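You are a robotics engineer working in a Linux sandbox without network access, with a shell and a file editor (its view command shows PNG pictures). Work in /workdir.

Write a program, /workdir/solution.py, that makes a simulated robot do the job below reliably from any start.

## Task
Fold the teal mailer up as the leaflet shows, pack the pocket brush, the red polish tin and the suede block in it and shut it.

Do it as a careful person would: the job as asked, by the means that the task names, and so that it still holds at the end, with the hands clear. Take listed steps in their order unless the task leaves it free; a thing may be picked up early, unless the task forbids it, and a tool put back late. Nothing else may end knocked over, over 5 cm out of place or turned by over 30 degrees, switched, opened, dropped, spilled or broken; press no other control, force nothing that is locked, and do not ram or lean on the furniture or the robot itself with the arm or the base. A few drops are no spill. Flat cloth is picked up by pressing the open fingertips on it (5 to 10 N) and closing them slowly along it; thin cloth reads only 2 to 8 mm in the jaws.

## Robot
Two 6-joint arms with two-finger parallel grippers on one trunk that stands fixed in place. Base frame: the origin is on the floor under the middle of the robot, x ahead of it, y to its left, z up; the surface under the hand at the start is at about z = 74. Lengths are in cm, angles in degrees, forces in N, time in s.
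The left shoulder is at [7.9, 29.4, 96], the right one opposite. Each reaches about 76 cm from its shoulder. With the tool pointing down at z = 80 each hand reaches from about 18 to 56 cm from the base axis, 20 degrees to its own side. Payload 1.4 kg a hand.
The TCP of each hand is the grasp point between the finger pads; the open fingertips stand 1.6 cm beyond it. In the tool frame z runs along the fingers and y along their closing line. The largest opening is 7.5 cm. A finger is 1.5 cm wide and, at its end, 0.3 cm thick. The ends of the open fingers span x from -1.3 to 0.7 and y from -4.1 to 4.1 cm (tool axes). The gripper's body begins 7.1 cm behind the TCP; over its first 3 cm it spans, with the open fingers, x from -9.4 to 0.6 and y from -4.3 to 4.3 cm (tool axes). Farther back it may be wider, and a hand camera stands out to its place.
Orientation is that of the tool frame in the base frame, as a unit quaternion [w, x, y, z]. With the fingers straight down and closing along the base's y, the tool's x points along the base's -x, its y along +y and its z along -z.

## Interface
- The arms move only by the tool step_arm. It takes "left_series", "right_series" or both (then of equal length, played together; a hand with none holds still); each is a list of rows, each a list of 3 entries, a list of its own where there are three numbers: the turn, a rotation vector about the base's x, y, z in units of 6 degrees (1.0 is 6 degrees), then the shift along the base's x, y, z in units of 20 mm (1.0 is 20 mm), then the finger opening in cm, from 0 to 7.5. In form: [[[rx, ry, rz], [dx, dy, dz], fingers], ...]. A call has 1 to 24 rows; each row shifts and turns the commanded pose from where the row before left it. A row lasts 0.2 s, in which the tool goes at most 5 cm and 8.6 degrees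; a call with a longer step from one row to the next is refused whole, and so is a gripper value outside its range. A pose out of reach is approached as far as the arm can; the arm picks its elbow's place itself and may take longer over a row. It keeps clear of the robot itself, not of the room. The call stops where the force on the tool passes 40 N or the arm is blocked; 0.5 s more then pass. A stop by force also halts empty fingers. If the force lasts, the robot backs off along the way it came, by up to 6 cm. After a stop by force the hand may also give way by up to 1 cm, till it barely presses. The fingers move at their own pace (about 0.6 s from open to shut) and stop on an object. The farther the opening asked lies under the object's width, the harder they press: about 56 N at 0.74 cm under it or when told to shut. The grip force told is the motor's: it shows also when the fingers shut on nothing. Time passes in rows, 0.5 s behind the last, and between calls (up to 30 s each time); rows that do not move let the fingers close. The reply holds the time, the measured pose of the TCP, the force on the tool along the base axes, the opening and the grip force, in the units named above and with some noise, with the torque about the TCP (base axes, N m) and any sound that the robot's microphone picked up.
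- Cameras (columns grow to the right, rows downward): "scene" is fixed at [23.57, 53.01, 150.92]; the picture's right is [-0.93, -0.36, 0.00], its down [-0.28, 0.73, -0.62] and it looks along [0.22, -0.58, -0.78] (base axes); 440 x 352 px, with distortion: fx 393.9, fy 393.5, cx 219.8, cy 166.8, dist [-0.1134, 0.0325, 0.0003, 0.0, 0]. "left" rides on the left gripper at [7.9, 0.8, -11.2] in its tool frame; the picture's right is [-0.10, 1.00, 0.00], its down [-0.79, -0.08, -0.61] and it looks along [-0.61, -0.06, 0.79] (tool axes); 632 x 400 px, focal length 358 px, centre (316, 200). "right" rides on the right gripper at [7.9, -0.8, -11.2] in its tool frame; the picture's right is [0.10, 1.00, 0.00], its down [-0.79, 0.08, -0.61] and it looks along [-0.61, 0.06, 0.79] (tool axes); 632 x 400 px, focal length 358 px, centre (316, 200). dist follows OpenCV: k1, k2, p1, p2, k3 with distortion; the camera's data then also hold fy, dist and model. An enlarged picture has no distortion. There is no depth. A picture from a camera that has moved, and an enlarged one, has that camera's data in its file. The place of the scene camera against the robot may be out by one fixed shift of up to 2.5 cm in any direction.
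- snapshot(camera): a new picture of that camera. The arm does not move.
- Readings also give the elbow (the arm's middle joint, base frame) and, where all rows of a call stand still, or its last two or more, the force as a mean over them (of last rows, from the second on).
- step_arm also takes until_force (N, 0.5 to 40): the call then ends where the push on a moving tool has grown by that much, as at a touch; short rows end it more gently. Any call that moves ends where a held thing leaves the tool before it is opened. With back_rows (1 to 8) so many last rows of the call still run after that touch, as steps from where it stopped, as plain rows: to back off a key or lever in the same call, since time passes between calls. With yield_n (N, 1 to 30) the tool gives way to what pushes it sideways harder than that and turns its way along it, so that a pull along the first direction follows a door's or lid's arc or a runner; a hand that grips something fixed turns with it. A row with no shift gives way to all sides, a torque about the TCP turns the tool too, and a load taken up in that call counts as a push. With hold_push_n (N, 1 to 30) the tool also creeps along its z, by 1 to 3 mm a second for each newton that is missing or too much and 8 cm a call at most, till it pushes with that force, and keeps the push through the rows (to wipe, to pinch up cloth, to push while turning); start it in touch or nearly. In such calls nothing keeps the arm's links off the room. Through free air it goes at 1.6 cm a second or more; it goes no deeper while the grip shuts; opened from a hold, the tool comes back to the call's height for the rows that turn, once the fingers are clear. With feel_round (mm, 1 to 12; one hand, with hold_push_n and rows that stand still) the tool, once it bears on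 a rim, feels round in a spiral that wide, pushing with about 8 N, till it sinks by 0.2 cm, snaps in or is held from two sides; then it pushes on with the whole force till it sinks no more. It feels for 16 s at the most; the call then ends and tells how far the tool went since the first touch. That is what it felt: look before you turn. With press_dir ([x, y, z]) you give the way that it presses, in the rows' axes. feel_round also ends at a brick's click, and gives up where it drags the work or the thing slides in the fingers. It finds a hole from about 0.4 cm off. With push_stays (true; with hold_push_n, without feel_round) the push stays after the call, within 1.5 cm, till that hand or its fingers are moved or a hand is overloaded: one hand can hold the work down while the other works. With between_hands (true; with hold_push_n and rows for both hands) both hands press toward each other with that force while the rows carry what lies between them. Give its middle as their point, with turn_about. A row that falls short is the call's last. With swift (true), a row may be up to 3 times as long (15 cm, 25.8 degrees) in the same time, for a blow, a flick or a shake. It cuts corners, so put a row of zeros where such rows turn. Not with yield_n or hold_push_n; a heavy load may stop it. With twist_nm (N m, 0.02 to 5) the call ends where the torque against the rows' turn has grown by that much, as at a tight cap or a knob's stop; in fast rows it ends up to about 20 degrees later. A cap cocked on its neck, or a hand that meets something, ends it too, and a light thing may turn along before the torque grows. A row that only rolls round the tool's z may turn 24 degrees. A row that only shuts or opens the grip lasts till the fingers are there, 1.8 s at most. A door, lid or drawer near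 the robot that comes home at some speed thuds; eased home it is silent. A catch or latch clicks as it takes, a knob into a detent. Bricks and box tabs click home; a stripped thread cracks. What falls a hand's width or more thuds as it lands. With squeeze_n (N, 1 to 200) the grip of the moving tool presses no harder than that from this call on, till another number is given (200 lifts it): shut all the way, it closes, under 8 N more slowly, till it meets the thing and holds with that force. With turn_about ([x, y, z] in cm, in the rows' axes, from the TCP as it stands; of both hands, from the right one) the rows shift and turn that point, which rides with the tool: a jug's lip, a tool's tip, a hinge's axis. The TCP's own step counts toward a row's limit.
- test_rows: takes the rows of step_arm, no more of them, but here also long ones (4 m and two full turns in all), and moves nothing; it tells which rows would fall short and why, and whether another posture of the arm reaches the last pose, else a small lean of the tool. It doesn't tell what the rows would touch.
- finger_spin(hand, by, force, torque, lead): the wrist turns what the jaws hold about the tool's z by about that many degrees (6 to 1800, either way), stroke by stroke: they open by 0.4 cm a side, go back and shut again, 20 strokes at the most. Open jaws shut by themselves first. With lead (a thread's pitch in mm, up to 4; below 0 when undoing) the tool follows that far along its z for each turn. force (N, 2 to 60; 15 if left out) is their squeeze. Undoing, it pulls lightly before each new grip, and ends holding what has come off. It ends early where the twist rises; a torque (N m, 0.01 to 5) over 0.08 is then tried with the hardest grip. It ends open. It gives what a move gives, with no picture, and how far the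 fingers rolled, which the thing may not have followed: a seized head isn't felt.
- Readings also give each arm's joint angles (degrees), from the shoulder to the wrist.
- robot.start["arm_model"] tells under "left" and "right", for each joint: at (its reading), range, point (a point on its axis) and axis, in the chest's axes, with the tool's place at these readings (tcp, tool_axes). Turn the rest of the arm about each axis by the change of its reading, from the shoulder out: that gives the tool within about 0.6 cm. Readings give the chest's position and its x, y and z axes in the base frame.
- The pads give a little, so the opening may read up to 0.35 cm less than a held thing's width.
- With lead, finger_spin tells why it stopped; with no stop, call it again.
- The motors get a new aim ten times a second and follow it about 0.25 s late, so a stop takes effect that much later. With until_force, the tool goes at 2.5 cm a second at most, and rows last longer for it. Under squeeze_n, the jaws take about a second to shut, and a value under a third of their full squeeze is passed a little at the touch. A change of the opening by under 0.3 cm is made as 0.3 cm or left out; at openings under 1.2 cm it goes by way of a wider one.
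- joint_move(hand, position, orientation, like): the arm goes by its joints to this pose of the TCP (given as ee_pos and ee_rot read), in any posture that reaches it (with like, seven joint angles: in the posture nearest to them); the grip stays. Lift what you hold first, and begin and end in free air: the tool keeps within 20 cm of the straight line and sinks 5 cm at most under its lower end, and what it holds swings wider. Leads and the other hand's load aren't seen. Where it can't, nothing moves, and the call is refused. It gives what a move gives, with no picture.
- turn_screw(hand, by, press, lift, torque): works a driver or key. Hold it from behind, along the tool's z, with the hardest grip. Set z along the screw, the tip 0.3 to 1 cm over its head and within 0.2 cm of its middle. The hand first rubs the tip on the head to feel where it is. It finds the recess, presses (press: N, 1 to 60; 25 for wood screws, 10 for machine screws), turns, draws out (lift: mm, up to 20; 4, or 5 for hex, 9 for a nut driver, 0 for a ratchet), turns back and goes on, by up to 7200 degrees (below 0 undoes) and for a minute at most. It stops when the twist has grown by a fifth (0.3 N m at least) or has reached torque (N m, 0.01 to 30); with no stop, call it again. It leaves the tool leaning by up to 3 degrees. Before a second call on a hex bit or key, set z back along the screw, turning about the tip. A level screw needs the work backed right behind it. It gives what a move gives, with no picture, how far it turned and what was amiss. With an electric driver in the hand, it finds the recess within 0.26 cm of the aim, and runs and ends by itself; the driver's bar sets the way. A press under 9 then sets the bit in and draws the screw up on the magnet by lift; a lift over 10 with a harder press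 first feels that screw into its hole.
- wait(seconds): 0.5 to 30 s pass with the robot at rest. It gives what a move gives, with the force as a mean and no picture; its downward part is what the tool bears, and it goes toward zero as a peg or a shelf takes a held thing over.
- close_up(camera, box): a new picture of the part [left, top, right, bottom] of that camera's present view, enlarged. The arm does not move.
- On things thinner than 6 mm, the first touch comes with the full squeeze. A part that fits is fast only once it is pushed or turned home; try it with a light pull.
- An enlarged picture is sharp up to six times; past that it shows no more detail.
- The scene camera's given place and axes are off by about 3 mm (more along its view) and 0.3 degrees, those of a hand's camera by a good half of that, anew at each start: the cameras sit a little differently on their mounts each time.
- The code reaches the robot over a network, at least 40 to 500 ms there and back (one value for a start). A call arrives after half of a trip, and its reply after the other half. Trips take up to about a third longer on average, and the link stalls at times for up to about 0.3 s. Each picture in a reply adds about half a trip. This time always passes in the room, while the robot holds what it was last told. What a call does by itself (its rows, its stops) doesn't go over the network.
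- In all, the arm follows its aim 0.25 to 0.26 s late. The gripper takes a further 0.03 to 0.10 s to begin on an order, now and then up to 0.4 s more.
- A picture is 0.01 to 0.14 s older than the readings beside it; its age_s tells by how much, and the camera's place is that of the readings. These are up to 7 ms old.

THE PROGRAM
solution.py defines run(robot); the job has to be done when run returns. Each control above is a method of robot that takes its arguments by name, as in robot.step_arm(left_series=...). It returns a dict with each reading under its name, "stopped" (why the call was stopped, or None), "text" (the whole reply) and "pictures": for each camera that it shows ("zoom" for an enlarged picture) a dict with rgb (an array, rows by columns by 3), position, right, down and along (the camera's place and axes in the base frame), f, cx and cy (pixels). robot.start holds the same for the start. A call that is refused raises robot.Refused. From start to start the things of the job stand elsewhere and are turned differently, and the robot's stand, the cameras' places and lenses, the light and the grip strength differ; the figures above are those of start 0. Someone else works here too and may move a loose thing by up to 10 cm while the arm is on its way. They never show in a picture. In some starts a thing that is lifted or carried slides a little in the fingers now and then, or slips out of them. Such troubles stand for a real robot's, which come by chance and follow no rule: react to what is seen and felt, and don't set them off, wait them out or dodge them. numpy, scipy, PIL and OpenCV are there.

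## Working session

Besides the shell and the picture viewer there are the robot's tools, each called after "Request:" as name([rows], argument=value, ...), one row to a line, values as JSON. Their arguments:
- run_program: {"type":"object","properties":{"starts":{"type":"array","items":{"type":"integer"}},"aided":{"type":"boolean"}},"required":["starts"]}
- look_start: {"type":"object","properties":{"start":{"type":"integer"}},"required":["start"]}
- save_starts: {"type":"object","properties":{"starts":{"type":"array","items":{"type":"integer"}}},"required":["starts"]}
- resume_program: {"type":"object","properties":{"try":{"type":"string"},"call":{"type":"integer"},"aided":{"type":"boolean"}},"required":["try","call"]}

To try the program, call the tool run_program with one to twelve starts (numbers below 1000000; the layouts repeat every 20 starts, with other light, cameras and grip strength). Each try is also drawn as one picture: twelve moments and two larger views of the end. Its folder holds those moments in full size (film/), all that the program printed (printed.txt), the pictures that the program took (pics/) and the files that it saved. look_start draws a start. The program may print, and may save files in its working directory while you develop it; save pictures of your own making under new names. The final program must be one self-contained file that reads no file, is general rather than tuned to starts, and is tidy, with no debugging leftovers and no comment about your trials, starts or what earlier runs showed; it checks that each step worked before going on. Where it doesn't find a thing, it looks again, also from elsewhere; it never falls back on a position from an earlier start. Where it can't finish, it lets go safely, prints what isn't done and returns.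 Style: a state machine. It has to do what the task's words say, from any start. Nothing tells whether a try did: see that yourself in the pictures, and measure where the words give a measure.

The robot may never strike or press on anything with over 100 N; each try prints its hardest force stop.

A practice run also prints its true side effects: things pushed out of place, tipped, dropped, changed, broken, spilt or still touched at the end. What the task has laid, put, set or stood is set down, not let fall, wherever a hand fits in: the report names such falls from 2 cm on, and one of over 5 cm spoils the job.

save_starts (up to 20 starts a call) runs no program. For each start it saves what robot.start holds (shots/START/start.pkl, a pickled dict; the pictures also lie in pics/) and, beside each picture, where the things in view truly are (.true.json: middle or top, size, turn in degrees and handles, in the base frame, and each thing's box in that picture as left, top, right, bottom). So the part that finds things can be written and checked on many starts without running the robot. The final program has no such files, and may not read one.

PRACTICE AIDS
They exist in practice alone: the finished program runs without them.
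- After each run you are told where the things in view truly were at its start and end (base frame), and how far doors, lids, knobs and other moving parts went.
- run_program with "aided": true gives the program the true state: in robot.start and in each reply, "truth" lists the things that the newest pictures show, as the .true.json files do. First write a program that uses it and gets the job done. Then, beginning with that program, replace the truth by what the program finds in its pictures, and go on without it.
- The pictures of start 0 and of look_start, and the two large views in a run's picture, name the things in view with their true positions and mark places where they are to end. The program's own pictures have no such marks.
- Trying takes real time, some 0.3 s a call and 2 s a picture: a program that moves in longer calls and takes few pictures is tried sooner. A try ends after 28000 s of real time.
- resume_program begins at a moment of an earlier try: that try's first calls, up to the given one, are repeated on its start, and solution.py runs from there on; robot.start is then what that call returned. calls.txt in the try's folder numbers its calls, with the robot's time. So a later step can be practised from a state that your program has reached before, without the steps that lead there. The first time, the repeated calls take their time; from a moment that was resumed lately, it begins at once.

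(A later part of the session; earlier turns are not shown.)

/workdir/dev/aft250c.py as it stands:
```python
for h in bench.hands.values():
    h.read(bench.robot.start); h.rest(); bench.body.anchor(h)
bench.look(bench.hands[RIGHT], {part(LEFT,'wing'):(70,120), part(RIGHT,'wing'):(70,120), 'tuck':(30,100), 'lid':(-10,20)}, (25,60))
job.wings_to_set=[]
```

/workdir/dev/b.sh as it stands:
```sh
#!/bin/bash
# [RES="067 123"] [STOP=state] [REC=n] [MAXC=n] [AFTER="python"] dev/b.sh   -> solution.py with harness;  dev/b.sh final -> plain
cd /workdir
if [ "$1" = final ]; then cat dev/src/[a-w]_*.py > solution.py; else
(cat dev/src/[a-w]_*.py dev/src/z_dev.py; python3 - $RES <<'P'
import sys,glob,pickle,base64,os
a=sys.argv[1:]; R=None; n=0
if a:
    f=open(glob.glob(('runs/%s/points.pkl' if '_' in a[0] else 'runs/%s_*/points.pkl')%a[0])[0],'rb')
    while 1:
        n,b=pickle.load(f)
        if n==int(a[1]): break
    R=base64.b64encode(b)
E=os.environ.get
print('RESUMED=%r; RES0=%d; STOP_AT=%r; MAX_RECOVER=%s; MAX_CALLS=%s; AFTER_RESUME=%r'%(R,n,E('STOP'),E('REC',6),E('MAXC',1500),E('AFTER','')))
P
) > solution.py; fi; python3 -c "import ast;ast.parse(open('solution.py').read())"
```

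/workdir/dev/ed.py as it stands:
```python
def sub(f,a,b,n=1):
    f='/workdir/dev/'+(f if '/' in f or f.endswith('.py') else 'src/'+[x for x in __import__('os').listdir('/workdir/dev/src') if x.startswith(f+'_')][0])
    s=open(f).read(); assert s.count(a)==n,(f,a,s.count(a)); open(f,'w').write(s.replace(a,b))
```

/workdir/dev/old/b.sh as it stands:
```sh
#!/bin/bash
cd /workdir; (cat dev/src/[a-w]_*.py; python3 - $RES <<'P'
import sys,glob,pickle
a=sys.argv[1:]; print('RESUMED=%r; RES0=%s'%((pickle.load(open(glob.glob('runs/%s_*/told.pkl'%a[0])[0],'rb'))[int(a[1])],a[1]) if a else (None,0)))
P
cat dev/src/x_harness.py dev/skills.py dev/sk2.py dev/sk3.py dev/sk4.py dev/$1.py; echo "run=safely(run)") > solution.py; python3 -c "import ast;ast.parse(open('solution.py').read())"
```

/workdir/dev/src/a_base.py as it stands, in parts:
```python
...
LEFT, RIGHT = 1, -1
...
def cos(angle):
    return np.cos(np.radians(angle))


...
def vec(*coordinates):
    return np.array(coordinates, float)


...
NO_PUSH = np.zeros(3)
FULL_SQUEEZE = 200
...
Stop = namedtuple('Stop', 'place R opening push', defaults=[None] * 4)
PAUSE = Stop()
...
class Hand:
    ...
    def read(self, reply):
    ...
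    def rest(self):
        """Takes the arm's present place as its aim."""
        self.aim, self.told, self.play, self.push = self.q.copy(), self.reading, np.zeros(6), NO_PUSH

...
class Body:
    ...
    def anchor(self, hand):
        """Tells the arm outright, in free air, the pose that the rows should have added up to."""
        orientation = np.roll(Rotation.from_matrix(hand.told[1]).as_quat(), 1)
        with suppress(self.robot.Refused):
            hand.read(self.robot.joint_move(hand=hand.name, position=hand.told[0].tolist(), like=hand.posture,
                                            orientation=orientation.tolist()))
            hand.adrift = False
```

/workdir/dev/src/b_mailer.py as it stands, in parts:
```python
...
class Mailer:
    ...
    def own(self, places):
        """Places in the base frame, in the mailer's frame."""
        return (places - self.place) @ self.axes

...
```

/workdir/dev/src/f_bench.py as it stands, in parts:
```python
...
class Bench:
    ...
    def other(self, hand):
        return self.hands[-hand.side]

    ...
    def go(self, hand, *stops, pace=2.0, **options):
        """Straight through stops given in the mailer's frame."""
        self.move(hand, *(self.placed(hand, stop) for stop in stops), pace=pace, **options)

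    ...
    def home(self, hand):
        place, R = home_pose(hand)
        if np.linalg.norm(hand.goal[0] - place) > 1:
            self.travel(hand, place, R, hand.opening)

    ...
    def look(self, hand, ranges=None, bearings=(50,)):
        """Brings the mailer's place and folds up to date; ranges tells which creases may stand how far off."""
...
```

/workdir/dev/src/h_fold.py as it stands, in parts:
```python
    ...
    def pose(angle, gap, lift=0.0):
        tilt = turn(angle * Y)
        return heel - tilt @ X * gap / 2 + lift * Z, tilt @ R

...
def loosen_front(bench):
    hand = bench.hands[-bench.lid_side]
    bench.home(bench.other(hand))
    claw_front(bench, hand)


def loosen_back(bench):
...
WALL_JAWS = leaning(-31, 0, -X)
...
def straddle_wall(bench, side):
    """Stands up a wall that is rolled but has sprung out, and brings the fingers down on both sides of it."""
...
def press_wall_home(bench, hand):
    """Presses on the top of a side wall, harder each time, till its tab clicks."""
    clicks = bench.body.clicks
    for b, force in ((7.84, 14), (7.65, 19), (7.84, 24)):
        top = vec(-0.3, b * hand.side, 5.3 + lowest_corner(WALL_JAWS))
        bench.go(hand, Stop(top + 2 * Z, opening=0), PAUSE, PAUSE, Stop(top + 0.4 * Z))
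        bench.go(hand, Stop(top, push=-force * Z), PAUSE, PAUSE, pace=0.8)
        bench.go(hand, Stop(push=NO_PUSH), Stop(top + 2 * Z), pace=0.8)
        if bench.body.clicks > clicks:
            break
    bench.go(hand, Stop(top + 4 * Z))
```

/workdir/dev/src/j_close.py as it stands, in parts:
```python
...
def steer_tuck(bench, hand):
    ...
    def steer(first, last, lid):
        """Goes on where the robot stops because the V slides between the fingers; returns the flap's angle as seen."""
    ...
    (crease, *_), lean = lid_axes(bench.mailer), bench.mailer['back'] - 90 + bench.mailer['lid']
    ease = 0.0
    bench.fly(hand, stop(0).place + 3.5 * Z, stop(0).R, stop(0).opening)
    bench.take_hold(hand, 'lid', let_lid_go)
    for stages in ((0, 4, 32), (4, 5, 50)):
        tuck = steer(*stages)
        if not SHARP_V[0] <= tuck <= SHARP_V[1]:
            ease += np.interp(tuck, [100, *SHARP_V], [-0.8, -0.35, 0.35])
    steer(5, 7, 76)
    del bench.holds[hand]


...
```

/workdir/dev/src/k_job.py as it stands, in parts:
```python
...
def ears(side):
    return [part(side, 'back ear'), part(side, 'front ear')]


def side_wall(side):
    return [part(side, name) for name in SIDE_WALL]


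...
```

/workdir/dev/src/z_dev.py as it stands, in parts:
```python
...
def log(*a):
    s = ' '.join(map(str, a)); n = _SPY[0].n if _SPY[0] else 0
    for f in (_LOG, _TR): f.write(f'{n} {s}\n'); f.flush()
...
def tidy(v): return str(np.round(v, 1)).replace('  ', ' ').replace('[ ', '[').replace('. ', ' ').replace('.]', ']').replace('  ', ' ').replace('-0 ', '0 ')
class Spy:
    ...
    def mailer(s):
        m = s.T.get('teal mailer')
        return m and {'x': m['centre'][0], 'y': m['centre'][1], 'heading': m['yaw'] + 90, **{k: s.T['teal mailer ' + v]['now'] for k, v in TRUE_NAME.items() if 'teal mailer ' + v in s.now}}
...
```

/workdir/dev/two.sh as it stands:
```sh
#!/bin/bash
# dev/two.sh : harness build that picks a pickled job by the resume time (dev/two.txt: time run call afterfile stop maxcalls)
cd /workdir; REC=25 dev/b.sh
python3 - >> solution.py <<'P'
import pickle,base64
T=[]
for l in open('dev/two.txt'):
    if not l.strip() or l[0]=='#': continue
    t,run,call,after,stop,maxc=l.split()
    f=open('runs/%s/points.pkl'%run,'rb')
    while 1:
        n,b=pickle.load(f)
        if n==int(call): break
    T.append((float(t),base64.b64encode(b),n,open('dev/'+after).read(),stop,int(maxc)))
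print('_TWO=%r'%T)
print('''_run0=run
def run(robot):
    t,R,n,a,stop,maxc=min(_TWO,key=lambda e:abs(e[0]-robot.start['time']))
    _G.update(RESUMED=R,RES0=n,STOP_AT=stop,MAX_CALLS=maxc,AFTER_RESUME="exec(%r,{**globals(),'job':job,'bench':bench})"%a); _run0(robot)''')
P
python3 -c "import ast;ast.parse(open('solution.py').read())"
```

```bash
cd /workdir; python3 - <<'E'
exec(open('/workdir/dev/ed.py').read())
sub('j',"""    steer(5, 7, 76)
    del""","""    bench.home(bench.other(hand))
    steer(5, 7, 76)
    bench.home(bench.other(hand))
    del""")
sub('h',"((7.84, 14), (7.65, 19), (7.84, 24))","((7.84, 14), (7.75, 20))")
E
cat > dev/aft209c.py <<'E'
for h in bench.hands.values():
    h.read(bench.robot.start)
h=bench.hands[RIGHT]; h.rest(); bench.body.anchor(h)
bench.look(h, {**dict.fromkeys(side_wall(RIGHT),(0,105)), **dict.fromkeys(ears(RIGHT),(45,105))}, (20,80))
T=bench.robot.T
def say(w):
    o,t,i=(T['teal mailer right '+k]['now'] for k in ('outer wall','wall top','inner wall'))
    log('T',w, '%.1f %.1f %.1f foot %.2f z %.2f gap %.2f'%(o,t,i,8.08+5.2*cos(o)+.47*cos(o+t)+5.1*cos(o+t+i),bench.mailer.own(h.pose[0])[2],h.gap), tidy(h.felt)); return t
def at(b,z): return vec(-0.3,-b,z)
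for seq in (((8,12),(4,8)), ((8,12),(4,8)), ((8,12),(8,16),(8,20),(4,14),(2,12))):
    straddle_wall(bench, RIGHT)
    bench.go(h, Stop(at(7.1, 1.4), None, 2.6, NO_PUSH), PAUSE, PAUSE, Stop(at(7.5, 1.3), opening=1.2), PAUSE, PAUSE, Stop(at(7.85, 1.3), opening=0), PAUSE, PAUSE, PAUSE, squeeze_n=10)
    for squeeze in (18, 28, 40, 52):
        if h.gap > 0.85: bench.go(h, PAUSE, PAUSE, PAUSE, squeeze_n=squeeze)
    say('closed')
    for k,(sq,f) in enumerate(seq):
        bench.go(h, *[PAUSE,PAUSE]*(k==0), Stop(push=-f*Z), PAUSE, *[PAUSE]*(k>0), squeeze_n=sq); say((sq,f))
    bench.go(h, Stop(push=NO_PUSH), Stop(opening=2.5), PAUSE, PAUSE, Stop(at(7.85, 2.2) - 7 * WALL_JAWS[:, 2]), squeeze_n=FULL_SQUEEZE)
    if say('open')>78: break
press_wall_home(bench,h); say('pressed')
job.state=None
E
printf '640 108_start209 302 aft209c.py pack_things 320\n1064.5 108_start250 508 aft250c.py none 540\n' > dev/two.txt; dev/two.sh
grep -h "lock_wall:1[3-5]" runs/103_*/trace.txt | awk '{printf "%s", ($2~/:13/?"\n":" ; "); $1="";$2="";$3=""; printf "%s",$0}' | sed 's/e\[[^]]*\]//g;s/  */ /g' | cut -c1-150
```

```text
 F[0 0 -11] g0.7 | LT=77 LI=104 ; F[-1 0 -6] g0.7 | LT=79 LI=102 ; F[-1 0 2] g2.4 | LT=81 LI=98
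 F[0 0 -11] g0.7 | RT=77 RI=103 ; F[-1 0 -7] g0.7 | RT=80 RI=100 ; F[0 -1 1] g2.4 | RT=82 RI=97
 F[0 0 -11] g0.6 | ; F[0 0 -7] g0.6 | ; F[-1 -1 1] g2.5 | RO=51 RT=55 RI=60 RFE=88 RBE=87
 F[-1 0 -10] g0.6 | RT=75 RI=106 ; F[-1 0 -5] g0.6 | RT=78 RI=103 ; F[-1 0 2] g2.5 | RT=80 RI=100
 F[-1 1 -9] g0.6 | ; F[-1 1 -5] g0.6 | LT=79 LI=101 ; F[-2 1 4] g2.5 | LI=98
 F[-2 -1 -7] g0.6 | RT=75 RI=105 ; F[-2 -1 -3] g0.6 | ; F[-2 -1 3] g2.5 | RT=81 RI=98
 F[0 0 -11] g0.6 | LT=76 LI=104 ; F[0 0 -7] g0.6 | LT=80 LI=101 ; F[0 0 -0] g2.5 | LI=98
 F[0 0 -12] g0.6 | RT=77 RI=103 ; F[1 0 -9] g0.7 | ; F[0 0 -0] g2.5 | RT=82 RI=98
 F[-1 1 -10] g0.6 | LT=74 LI=106 ; F[-1 1 -6] g0.7 | ; F[-1 1 1] g2.5 |
 F[0 0 -11] g0.6 | ; F[0 0 -6] g0.7 | LT=83 LI=97 ; F[-2 1 3] g2.5 |
 F[-1 0 -10] g0.6 | RT=78 RI=102 ; F[-1 0 -6] g0.7 | RT=83 RI=98 ; F[-1 0 1] g2.5 | RI=96
 F[0 1 -10] g0.6 | LT=77 LI=104 ; F[-1 1 -6] g0.7 | LT=82 LI=99 ; F[-2 1 4] g2.5 | LI=97
 F[-1 1 -8] g0.6 | LT=89 LI=92 ; F[-2 1 -3] g0.7 | ; F[-1 1 3] g2.5 |
 F[-1 1 -10] g0.6 | LT=80 LI=101 ; F[-1 1 -5] g0.6 | LT=83 LI=98 ; F[-2 1 3] g2.5 | LI=95
 F[-1 0 -11] g0.6 | ; F[-1 0 -6] g0.6 | RT=77 RI=104 ; F[-1 -1 3] g2.5 | RT=81 RI=98
 F[-1 -1 -10] g0.6 | ; F[-2 -1 -5] g0.6 | RT=80 RI=101 ; F[-2 -1 3] g2.5 | RI=98
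 F[-1 0 -9] g0.6 | ; F[-2 0 -5] g0.6 | RT=87 RI=94 ; F[-2 -1 3] g2.5 |
 F[0 0 -13] g0.6 | LT=78 LI=103 ; F[0 0 -8] g0.6 | LT=84 LI=96 ; F[0 0 0] g2.5 |
 F[0 0 -12] g0.6 | ; F[0 0 -8] g0.6 | LT=78 LI=103 ; F[-1 0 2] g2.5 | LT=80 LI=99
 F[0 0 -12] g0.6 | ; F[0 0 -8] g0.7 | RT=77 RI=103 ; F[-2 -1 2] g2.5 | RT=81 RI=98
 F[0 0 -11] g0.6 | ; F[-1 1 -6] g0.6 | LT=77 LI=103 ; F[0 0 0] g2.5 | LT=81 LI=98
 F[0 0 -10] g0.6 | ; F[0 0 -7] g0.6 | ; F[-2 -1 4] g2.5 | RO=51 RT=55 RI=59 RFE=86
 F[0 0 -11] g0.6 | RT=74 ; F[-1 0 -6] g0.6 | RT=76 RI=104 ; F[-1 0 1] g2.5 | RT=79 RI=100
 F[-1 0 -10] g0.6 | LT=77 LI=103 ; F[-1 0 -5] g0.7 | LT=82 LI=98 ; F[-2 1 4] g2.5 | LI=96
 F[0 0 -10] g0.6 | ; F[-1 -1 -5] g0.6 | RT=82 RI=99 ; F[0 0 1] g2.5 | RI=97
 F[0 0 -12] g0.6 | RT=78 RI=103 ; F[0 0 -7] g0.6 | RT=82 RI=98 ; F[0 -1 0] g2.5 |
 F[-2 1 -9] g0.6 | LT=78 LI=103 ; F[-2 1 -5] g0.6 | LT=80 LI=101 ; F[-2 1 3] g2.4 | LT=82 LI=97
 F[1 0 -13] g0.7 | LT=79 LI=102 ; F[1 0 -9] g0.7 | LT=81 LI=100 ; F[0 0 0] g2.5 | LI=97
 F[0 0 -11] g0.6 | ; F[0 0 -7] g0.7 | ; F[-1 -1 2] g2.4 | RI=104
 F[-1 0 -11] g0.6 | RT=75 RI=105 ; F[-2 0 -5] g0.7 | RT=80 RI=101 ; F[-1 -1 3] g2.4 | RI=99
```

Request:
resume_program(try="107_start209", call=327, aided=true)

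```text
start 209: the program ran to its end; ended at 678 s after 15 calls; force stops 0; side effects: care box front is still touched; picture: runs/116_start209/film.png
truly, at the start (base frame, cm): teal mailer middle [41.1, -4.5, 74.1], turned -112.0 degrees; pocket brush middle [53.4, 19.4, 75.0], turned -10.0 degrees; teal mailer inside top [41.5, -4.6, 74.2], turned -112.0 degrees; red polish tin middle [65.1, -39.6, 74.9], turned 12.0 degrees; suede block middle [43.8, -28.6, 74.9], turned 52.0 degrees; teal mailer front wall middle [34.3, -1.7, 74.1], turned to 0.0 degrees (shut 90.0, open 0.0); teal mailer left front ear middle [38.2, 7.5, 74.1], turned to -0.0 degrees (shut 90.0, open 0.0); teal mailer right inner wall middle [34.9, -19.5, 74.1], turned to -0.0 degrees (shut 90.0, open 0.0); teal mailer right wall top middle [36.0, -17.0, 74.1], turned to -0.0 degrees (shut 90.0, open 0.0); teal mailer right outer wall middle [37.0, -14.4, 74.1], turned to -0.0 degrees (shut 90.0, open 0.0); teal mailer right front ear middle [30.6, -10.9, 74.1], turned to -0.0 degrees (shut 90.0, open 0.0); teal mailer left outer wall middle [45.2, 5.4, 74.1], turned to -0.0 degrees (shut 90.0, open 0.0); teal mailer left wall top middle [46.3, 8.0, 74.1], turned to -0.0 degrees (shut 90.0, open 0.0); teal mailer right back ear middle [44.1, -16.4, 74.1], turned to 0.0 degrees (shut 90.0, open 0.0); teal mailer left inner wall middle [47.3, 10.6, 74.1], turned to -0.0 degrees (shut 90.0, open 0.0); teal mailer right lid wing middle [51.4, -18.6, 74.1], turned to 0.0 degrees (shut 90.0, open 0.0)
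truly, at the end (base frame, cm): teal mailer middle [44.1, -0.2, 74.1], turned -88.0 degrees; pocket brush middle [59.5, 29.1, 75.0], turned 61.0 degrees; teal mailer inside top [44.5, -0.2, 74.2], turned -88.0 degrees; red polish tin middle [65.1, -39.6, 74.9], turned 12.0 degrees; suede block middle [45.1, -36.9, 74.9], turned 90.0 degrees; teal mailer front wall middle [39.3, -0.3, 76.7], turned to 90.9 degrees (shut 90.0, open 0.0); teal mailer left front ear middle [41.1, 7.7, 76.5], turned to 85.7 degrees (shut 90.0, open 0.0); teal mailer right wall top middle [44.4, -8.0, 79.3], turned to 96.9 degrees (shut 90.0, open 0.0); teal mailer right lid wing middle [49.5, -9.1, 84.2], turned to 1.2 degrees (shut 90.0, open 0.0); teal mailer right inner wall middle [44.4, -7.8, 76.7], turned to 83.6 degrees (shut 90.0, open 0.0); teal mailer right outer wall middle [44.4, -8.3, 76.7], turned to 89.5 degrees (shut 90.0, open 0.0); teal mailer left outer wall middle [43.7, 10.5, 74.1], turned to 0.8 degrees (shut 90.0, open 0.0); teal mailer left back ear middle [46.6, 7.9, 76.6], turned to 86.8 degrees (shut 90.0, open 0.0); teal mailer right back ear middle [47.2, -7.9, 76.6], turned to 89.4 degrees (shut 90.0, open 0.0); teal mailer lid middle [49.2, 0.0, 84.0], turned to 0.4 degrees (shut 90.0, open 0.0); teal mailer back wall middle [49.0, 0.0, 76.7], turned to 88.2 degrees (shut 90.0, open 0.0)
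truly, parts that move: teal mailer front wall turns from 90 (shut) to 0 (open) degrees: 0 at the start, 0 to 90.9 on the way, 90.9 at the end; teal mailer left front ear turns from 90 (shut) to 0 (open) degrees: -0 at the start, -0 to 85.7 on the way, 85.7 at the end; teal mailer right inner wall turns from 90 (shut) to 0 (open) degrees: -0 at the start, -0 to 104 on the way, 83.6 at the end; teal mailer right wall top turns from 90 (shut) to 0 (open) degrees: -0 at the start, -0 to 96.9 on the way, 96.9 at the end; teal mailer right outer wall turns from 90 (shut) to 0 (open) degrees: -0 at the start, -0 to 90.4 on the way, 89.5 at the end; teal mailer right front ear turns from 90 (shut) to 0 (open) degrees: -0 at the start, -0 to -0 on the way, -0 at the end; teal mailer left outer wall turns from 90 (shut) to 0 (open) degrees: -0 at the start, -0 to 0.9 on the way, 0.8 at the end; teal mailer left wall top turns from 90 (shut) to 0 (open) degrees: -0 at the start, -0 to -0 on the way, -0 at the end
```

```bash
cd /workdir; cut -c1-120 runs/116_start209/log.txt
```

```text
303  anchor right False [0 0 0] [0 0 0]
307  saw <module>:3/look [44.2 0.1 361.7] d[0.1 0.3 -0.3] RO=89(90) RT=72(74) RI=96(103) RFE=85 RBE=82 m97/0.98 0.8s
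310 T closed 89.9 76.7 103.8 foot 7.67 z 1.26 gap 0.59 [-0.1 0.1 0.1]
311 T (8, 12) 89.7 77.2 103.2 foot 7.66 z 0.93 gap 0.62 [-1.5 -0.5 -8.4]
312 T (4, 8) 89.7 78.6 101.8 foot 7.66 z 1.02 gap 0.63 [-1.5 -0.5 -4.5]
313 T open 89.5 79.4 99.7 foot 7.54 z 8.24 gap 2.45 [-1.5 -0.6 2.4]
315 NOTE {'heard': 'click'}
317 T pressed 89.5 96.9 83.6 foot 7.66 z 9.56 gap 0.00 [-1.1 -0.3 2.5]
317 DONE t=678 {'X': 44, 'Y': 0, 'H': 2, 'F': 91, 'B': 88, 'L': 0, 'LO': 1, 'LFE': 86, 'LBE': 87, 'RO': 90, 'RT': 97, 'R
```

```bash
cd /workdir && ls dev dev/src && cat dev/src/k_job.py && cat dev/b.sh dev/two.sh dev/two.txt
```

```text
dev:
aft209.py
aft209b.py
aft209c.py
aft250.py
aft250b.py
aft250c.py
b.sh
blank.py
cal1.py
cal2.py
cal3.py
cal4.py
calfit.pkl
collect.py
d.sh
dry.py
ed.py
fake.py
final_106.py
final_107.py
k.py
kin.py
kin0.py
lastred.py
lib.py
lid2d.py
lidC.pkl
lidopt.py
lidtest.py
lidv.py
load.py
model.py
mont.py
mount.py
off.py
old
overlay.py
pmap.py
reach.py
search.py
shape.py
show.py
sk2.py
sk3.py
sk4.py
skills.py
src
src_bak106
src_bak107
steerstat.py
sum.sh
tips.py
top.py
tr.sh
two.sh
two.txt
v.sh
x.sh

dev/src:
a_base.py
b_mailer.py
c_room.py
d_sight.py
e_find.py
f_bench.py
g_prepare.py
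h_fold.py
i_pack.py
j_close.py
k_job.py
z_dev.py


# ---------------------------------------------------------------- the state machine

class GiveUp(Exception):
    """A step has failed too often."""


def ears(side):
    return [part(side, 'back ear'), part(side, 'front ear')]


def side_wall(side):
    return [part(side, name) for name in SIDE_WALL]


class Job:
    """Each state checks its own step: while that is not done it works on it, else it names the next state."""

    STEPS = ('laying the blank ready', 'raising front and back wall', 'folding the ears', 'locking the side walls',
             'packing the things', 'folding wings and tuck flap', 'shutting the lid')

    def __init__(self, robot):
        self.bench = Bench(robot)
        self.state, self.step, self.tries = self.find_mailer, 0, Counter()
        self.unsure = {}  # crease -> range that it may stand in, till it has been seen again
        self.back_aim = BACK_SET + 0.5
        self.wings_to_set, self.wing_aims = [RIGHT, LEFT], dict.fromkeys((LEFT, RIGHT), WING_SET)
        self.upset = False

    def run(self):
        while self.state:
            try:
                self.advance()
            except Setback as setback:
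                print(f'Trying again: {setback}')
                self.upset = True

    def advance(self):
        if self.upset:
            self.recover()
        elif self.box_has_strayed() and self.may_try('fetch the box', 6):
            fetch_box(self.bench)
            self.check(self.bench.nearer_hand())
        else:
            self.state = self.state()

    def box_has_strayed(self):
        bench = self.bench
        return bench.locked and bench.mailer['lid'] < 25 and astray(bench.mailer) > 3.5

    def may_try(self, what, limit):
        self.tries[what] += 1
        return self.tries[what] <= limit

    def attempt(self, what, limit, unsure=None):
        if not self.may_try(what, limit):
            raise GiveUp(f'could not {what}')
        self.unsure.update(unsure or {})

    def check(self, hand, bearings=(50,)):
        """Sees what has come of the last moves."""
        self.bench.look(hand, self.unsure, bearings)
        self.unsure = {}

    def recover(self):
        """Lets go of everything and looks at the mailer anew."""
        bench = self.bench
        self.attempt('recover', 25)
        for hand, hold in bench.holds.items():
            if hold.part == 'wing':
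                self.unsure[part(hand.side, 'wing')] = 0, 120
        self.clear_hands()
        if bench.table:
            try:
                self.check(bench.nearer_hand(), (30, 80))
            except Setback:
                self.look_afresh()
        self.upset = False

    def look_afresh(self):
        """Looks from elsewhere, and takes no crease for granted that has been worked on."""
        bench = self.bench
        if self.step == 0:
            self.state = self.find_mailer
            return
        self.unsure = {name: (-60 if 'ear' in name else -15, 120) for name in CREASES
                       if name not in bench.locked and (bench.mailer[name] or name in self.unsure or name == 'lid')}
        self.check(bench.other(bench.nearer_hand()), (10, 60))

    def clear_hands(self):
        bench = self.bench
        for hand in sorted(bench.hands.values(), key=bench.busy):
            with suppress(Setback):
                if hand in bench.loads:
                    put_down_load(bench, hand)
            bench.loads.pop(hand, None)
            with suppress(Setback):
                if hand in bench.holds:
                    bench.release(hand)
                elif hand.pose[0][2] < TABLE + 20:
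                    bench.move(hand, Stop(opening=min(OPEN, max(hand.gap, 1.0)), push=NO_PUSH), squeeze_n=FULL_SQUEEZE)
                    bench.back_off(hand, 6, rise=1.0)
            with suppress(Setback):
                bench.home(hand)

    def note_locked(self, side):
        fixed = side_wall(side) + ears(side) + ['front', 'back']
        self.bench.locked.update(fixed)
        self.bench.expect(dict.fromkeys(fixed, 89.5))
        self.unsure = {name: limits for name, limits in self.unsure.items() if name not in fixed}

    # states

    def find_mailer(self):
        self.attempt('find the flat mailer', 3)
        survey(self.bench)
        return self.clear_way

    def clear_way(self):
        bench = self.bench
        for thing in bench.things:
            if (not thing.pose or in_the_way(bench, thing)) and self.may_try(f'move the {thing.name} aside', 5):
                pictures = locate(bench, thing)
                if in_the_way(bench, thing):
                    put_aside(bench, thing, pictures)
                    locate(bench, thing)
                    self.check(bench.nearer_hand())
                return self.clear_way
        return self.loosen_creases if self.tries['calibrate'] else self.turn_blank

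    def turn_blank(self):
        bench = self.bench
        if not lies_sideways(bench) and self.may_try('shove the blank', 10):
            shove_blank(bench)
            self.check(bench.nearer_hand())
            return self.turn_blank
        if self.may_try('calibrate', 3):
            calibrate_on_blank(bench, [])
        return self.clear_way

    def loosen_creases(self):
        bench, self.step = self.bench, 1
        mailer, front_hand = bench.mailer, bench.hands[-bench.lid_side]
        if mailer['back'] > (20 if self.tries['bend the back crease'] < 3 else 9):
            return self.raise_walls
        free_hands(bench)
        if not lies_sideways(bench, slack=2.5) and mailer['front'] < 15 and self.may_try('shove the blank', 14):
            shove_blank(bench)
        elif mailer['front'] < 5:
            self.attempt('lift the front edge', 6, {'front': (0, 25)})
            loosen_front(bench)
        else:
            self.attempt('bend the back crease', 5, {'back': (0, 50), 'front': (0, 35)})
            loosen_back(bench)
        self.check(bench.other(front_hand) if bench.holds else front_hand, (20, 80))
        return self.loosen_creases

    def raise_walls(self):
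        bench = self.bench
        lid_hand, front_hand = bench.hands[bench.lid_side], bench.hands[-bench.lid_side]
        if bench.mailer['back'] < 84 and self.may_try('raise the back wall', 3) or bench.mailer['back'] < 70:
            self.attempt('fold the back wall', 5, {'back': (10, 120), 'lid': (-10, 60),
                                                    **{part(side, 'back ear'): (-60, 10) for side in (LEFT, RIGHT)}})
            raise_back(bench)
            self.check(lid_hand, (20, 80))
        elif bench.mailer['front'] < 4:
            self.attempt('lift the front edge', 8, {'front': (0, 25)})
            loosen_front(bench)
            self.check(front_hand, (20, 80))
        elif bench.mailer['front'] < 38 or abs(wrapped(bench.mailer['heading'])) > 40:
            self.attempt('raise the front wall', 4, {'front': (0, 95)})
            raise_front(bench)
            self.check(lid_hand, (20, 80))
        else:
            return self.fold_ears
        return self.raise_walls

    def fold_ears(self):
        bench, self.step = self.bench, 2
        for side, wall in itertools.product((-bench.lid_side, bench.lid_side), ('back', 'front')):
            ear = part(side, f'{wall} ear')
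            if bench.mailer[part(side, 'outer')] < 30 and bench.mailer[ear] < 76 and self.tries[ear] < 4:
                hold_for(bench, side)
                self.tries[ear] += 1
                self.unsure.update({ear: (-50, 110)})
                fold_ear(bench, side, wall)
                self.check(bench.hands[side], (70,))
                return self.fold_ears
        return self.lock_side_walls

    def lock_side_walls(self):
        bench, self.step = self.bench, 3
        for side in (bench.lid_side, -bench.lid_side):
            outer = part(side, 'outer')
            if outer in bench.locked:
                continue
            if bench.mailer[outer] > 80 and not self.may_try(f'press the {outer} wall home', 2):
                self.note_locked(side)
                continue
            hold_for(bench, side)
            self.unsure.update(dict.fromkeys(ears(side), (45, 105)))
            if self.may_try(f'look over the {SIDE_NAME[side]} ears', 1):
                self.check(bench.hands[side], (70,))
            elif not bench.locked and abs(bench.mailer['back'] - BACK_SET) > 2 and self.may_try('set the back wall', 8):
                self.unsure.update({'back': (65, 100)})
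                set_back_wall(bench, side, self.back_aim)
                self.check(bench.hands[side], (70,))
                self.back_aim -= np.clip(bench.mailer['back'] - BACK_SET, -3, 3)
            else:
                self.roll_and_lock(side)
            return self.fold_ears
        return self.pack_things

    def roll_and_lock(self, side):
        bench, clicks = self.bench, self.bench.body.clicks
        outer, *others = (bench.mailer[name] for name in side_wall(side))
        self.attempt(f'lock the {SIDE_NAME[side]} wall', 6, dict.fromkeys(side_wall(side), (0, 105)))
        (straddle_wall if outer > 30 and sum(others) > 45 else roll_wall)(bench, side)
        lock_wall(bench, side)
        if bench.body.clicks > clicks:
            self.note_locked(side)
        self.check(bench.hands[side], (20, 80))

    def pack_things(self):
        def lies_in_box(thing):
            return thing.pose and in_box(bench, thing.pose[0]) and thing.shows_in(pictures, bench.mailer)

        bench, self.step = self.bench, 4
        free_hands(bench)
        pictures = inspect_box(bench)
        bench.packed += [thing for thing in bench.things if thing not in bench.packed
                         and lies_in_box(thing) and self.tries[f'straighten the {thing.name}'] >= 3]
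        thing = next((thing for thing in bench.things if thing not in bench.packed), None)
        if not thing:
            return self.fold_flaps
        self.attempt(f'pack the {thing.name}', 8)
        if lies_in_box(thing):
            self.tries[f'straighten the {thing.name}'] += 1
            if side_reach(bench, thing) > WING_ROOM:
                shift_inward(bench, thing)
                return self.pack_things
        else:
            pictures = locate(bench, thing)
        grasp = packing_grasp(bench, thing, thing.pose)
        if grasp:
            pack(bench, thing, grasp, pictures)
        else:
            put_aside(bench, thing, pictures)
        return self.pack_things

    def hold_lid(self, hand):
        if not self.bench.holds_by(hand, 'wing'):
            self.unsure.update({part(hand.side, 'wing'): (0, 120), 'lid': (-5, 30)})
            hold_wing(self.bench, hand)
            del self.unsure[part(hand.side, 'wing')]

    def fold_flaps(self):
        bench, self.step = self.bench, 5
        holder, worker = bench.hands[RIGHT], bench.hands[LEFT]
        if bench.mailer[part(LEFT, 'wing')] < 78 and self.may_try('fold the left wing', 4):
            self.hold_lid(holder)
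            self.unsure.update({part(LEFT, 'wing'): (0, 120)})
            pinch_wing(bench, worker)
            bench.release(worker)
        elif bench.mailer[part(RIGHT, 'wing')] < 78 and self.may_try('fold the right wing', 3):
            self.hold_lid(holder)
        elif bench.mailer['tuck'] < 48 and self.may_try('fold the tuck flap', 4):
            self.hold_lid(holder)
            self.unsure.update({'tuck': (0, 100)})
            fold_tuck(bench, worker)
        elif bench.holds:
            self.unsure.update({part(RIGHT, 'wing'): (0, 120), 'lid': (-5, 30)})
            free_hands(bench)
        else:
            return self.shut
        self.check(worker, (25, 80))
        return self.fold_flaps

    def set_wings(self):
        """Each wing is best seen from across the box; what it missed by is made up for in the next nudge."""
        bench = self.bench
        side = self.wings_to_set[0]
        wing = part(side, 'wing')
        self.unsure = {wing: (70, 120), **self.unsure}
        self.check(bench.hands[-side], (25, 60))
        miss = bench.mailer[wing] - WING_SET
        if miss > 3.5 and self.may_try(f'spread the {wing}', 5):
            self.wing_aims[side] -= min(miss, 5) * (self.tries[f'spread the {wing}'] > 1)
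            spread_wing(bench, bench.hands[side], self.wing_aims[side])
        elif miss < -6.5 and bench.mailer['lid'] < 25 and self.may_try(f'pinch the {wing} again', 2):
            self.unsure.update({wing: (0, 120), 'lid': (-5, 30)})
            hold_wall(bench, bench.hands[-side])
            pinch_wing(bench, bench.hands[side])
            free_hands(bench)
            self.wings_to_set = [side, -side]
        else:
            self.wings_to_set.pop(0)
            return self.shut
        return self.set_wings

    def shut(self):
        bench, self.step = self.bench, 6
        lid, hand = bench.mailer['lid'], bench.hands[LEFT if bench.mailer['y'] > -3 else RIGHT]
        if lid > 83:
            self.clear_hands()
            return None
        tucked = is_tucked(bench.mailer) and self.may_try('press the lid again', 2)
        if not tucked and lid > 20 and self.may_try('open the lid again', 5):
            self.unsure.update({'lid': (-25, 70), 'tuck': (30, 100)})
            reopen_lid(bench, hand)
            self.check(hand, (25, 80))
            return self.shut
        if not tucked and self.wings_to_set:
            return self.set_wings
        self.attempt('shut the lid', 6, {'lid': (0, 95), 'tuck': (30, 100)})
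        self.wings_to_set = [RIGHT, LEFT]
        bench.home(bench.other(hand))
        if not tucked:
            steer_tuck(bench, hand)
        felt = press_lid(bench, hand, not tucked)
        self.check(hand, (15, 85))
        bench.expect({'lid': min(felt, bench.mailer['lid'])})
        return self.shut


def run(robot):
    job = Job(robot)
    try:
        job.run()
        print('The mailer is folded, packed and shut.')
    except GiveUp as reason:
        job.clear_hands()
        print(f'Stopped: {reason}. Not done: {", ".join(Job.STEPS[job.step:])}.')
#!/bin/bash
# [RES="067 123"] [STOP=state] [REC=n] [MAXC=n] [AFTER="python"] dev/b.sh   -> solution.py with harness;  dev/b.sh final -> plain
cd /workdir
if [ "$1" = final ]; then cat dev/src/[a-w]_*.py > solution.py; else
(cat dev/src/[a-w]_*.py dev/src/z_dev.py; python3 - $RES <<'P'
import sys,glob,pickle,base64,os
a=sys.argv[1:]; R=None; n=0
if a:
    f=open(glob.glob(('runs/%s/points.pkl' if '_' in a[0] else 'runs/%s_*/points.pkl')%a[0])[0],'rb')
    while 1:
        n,b=pickle.load(f)
        if n==int(a[1]): break
    R=base64.b64encode(b)
E=os.environ.get
print('RESUMED=%r; RES0=%d; STOP_AT=%r; MAX_RECOVER=%s; MAX_CALLS=%s; AFTER_RESUME=%r'%(R,n,E('STOP'),E('REC',6),E('MAXC',1500),E('AFTER','')))
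P
) > solution.py; fi; python3 -c "import ast;ast.parse(open('solution.py').read())"
#!/bin/bash
# dev/two.sh : harness build that picks a pickled job by the resume time (dev/two.txt: time run call afterfile stop maxcalls)
cd /workdir; REC=25 dev/b.sh
python3 - >> solution.py <<'P'
import pickle,base64
T=[]
for l in open('dev/two.txt'):
    if not l.strip() or l[0]=='#': continue
    t,run,call,after,stop,maxc=l.split()
    f=open('runs/%s/points.pkl'%run,'rb')
    while 1:
        n,b=pickle.load(f)
        if n==int(call): break
    T.append((float(t),base64.b64encode(b),n,open('dev/'+after).read(),stop,int(maxc)))
print('_TWO=%r'%T)
print('''_run0=run
def run(robot):
    t,R,n,a,stop,maxc=min(_TWO,key=lambda e:abs(e[0]-robot.start['time']))
    _G.update(RESUMED=R,RES0=n,STOP_AT=stop,MAX_CALLS=maxc,AFTER_RESUME="exec(%r,{**globals(),'job':job,'bench':bench})"%a); _run0(robot)''')
P
python3 -c "import ast;ast.parse(open('solution.py').read())"
640 108_start209 302 aft209c.py pack_things 320
1064.5 108_start250 508 aft250c.py none 540
```

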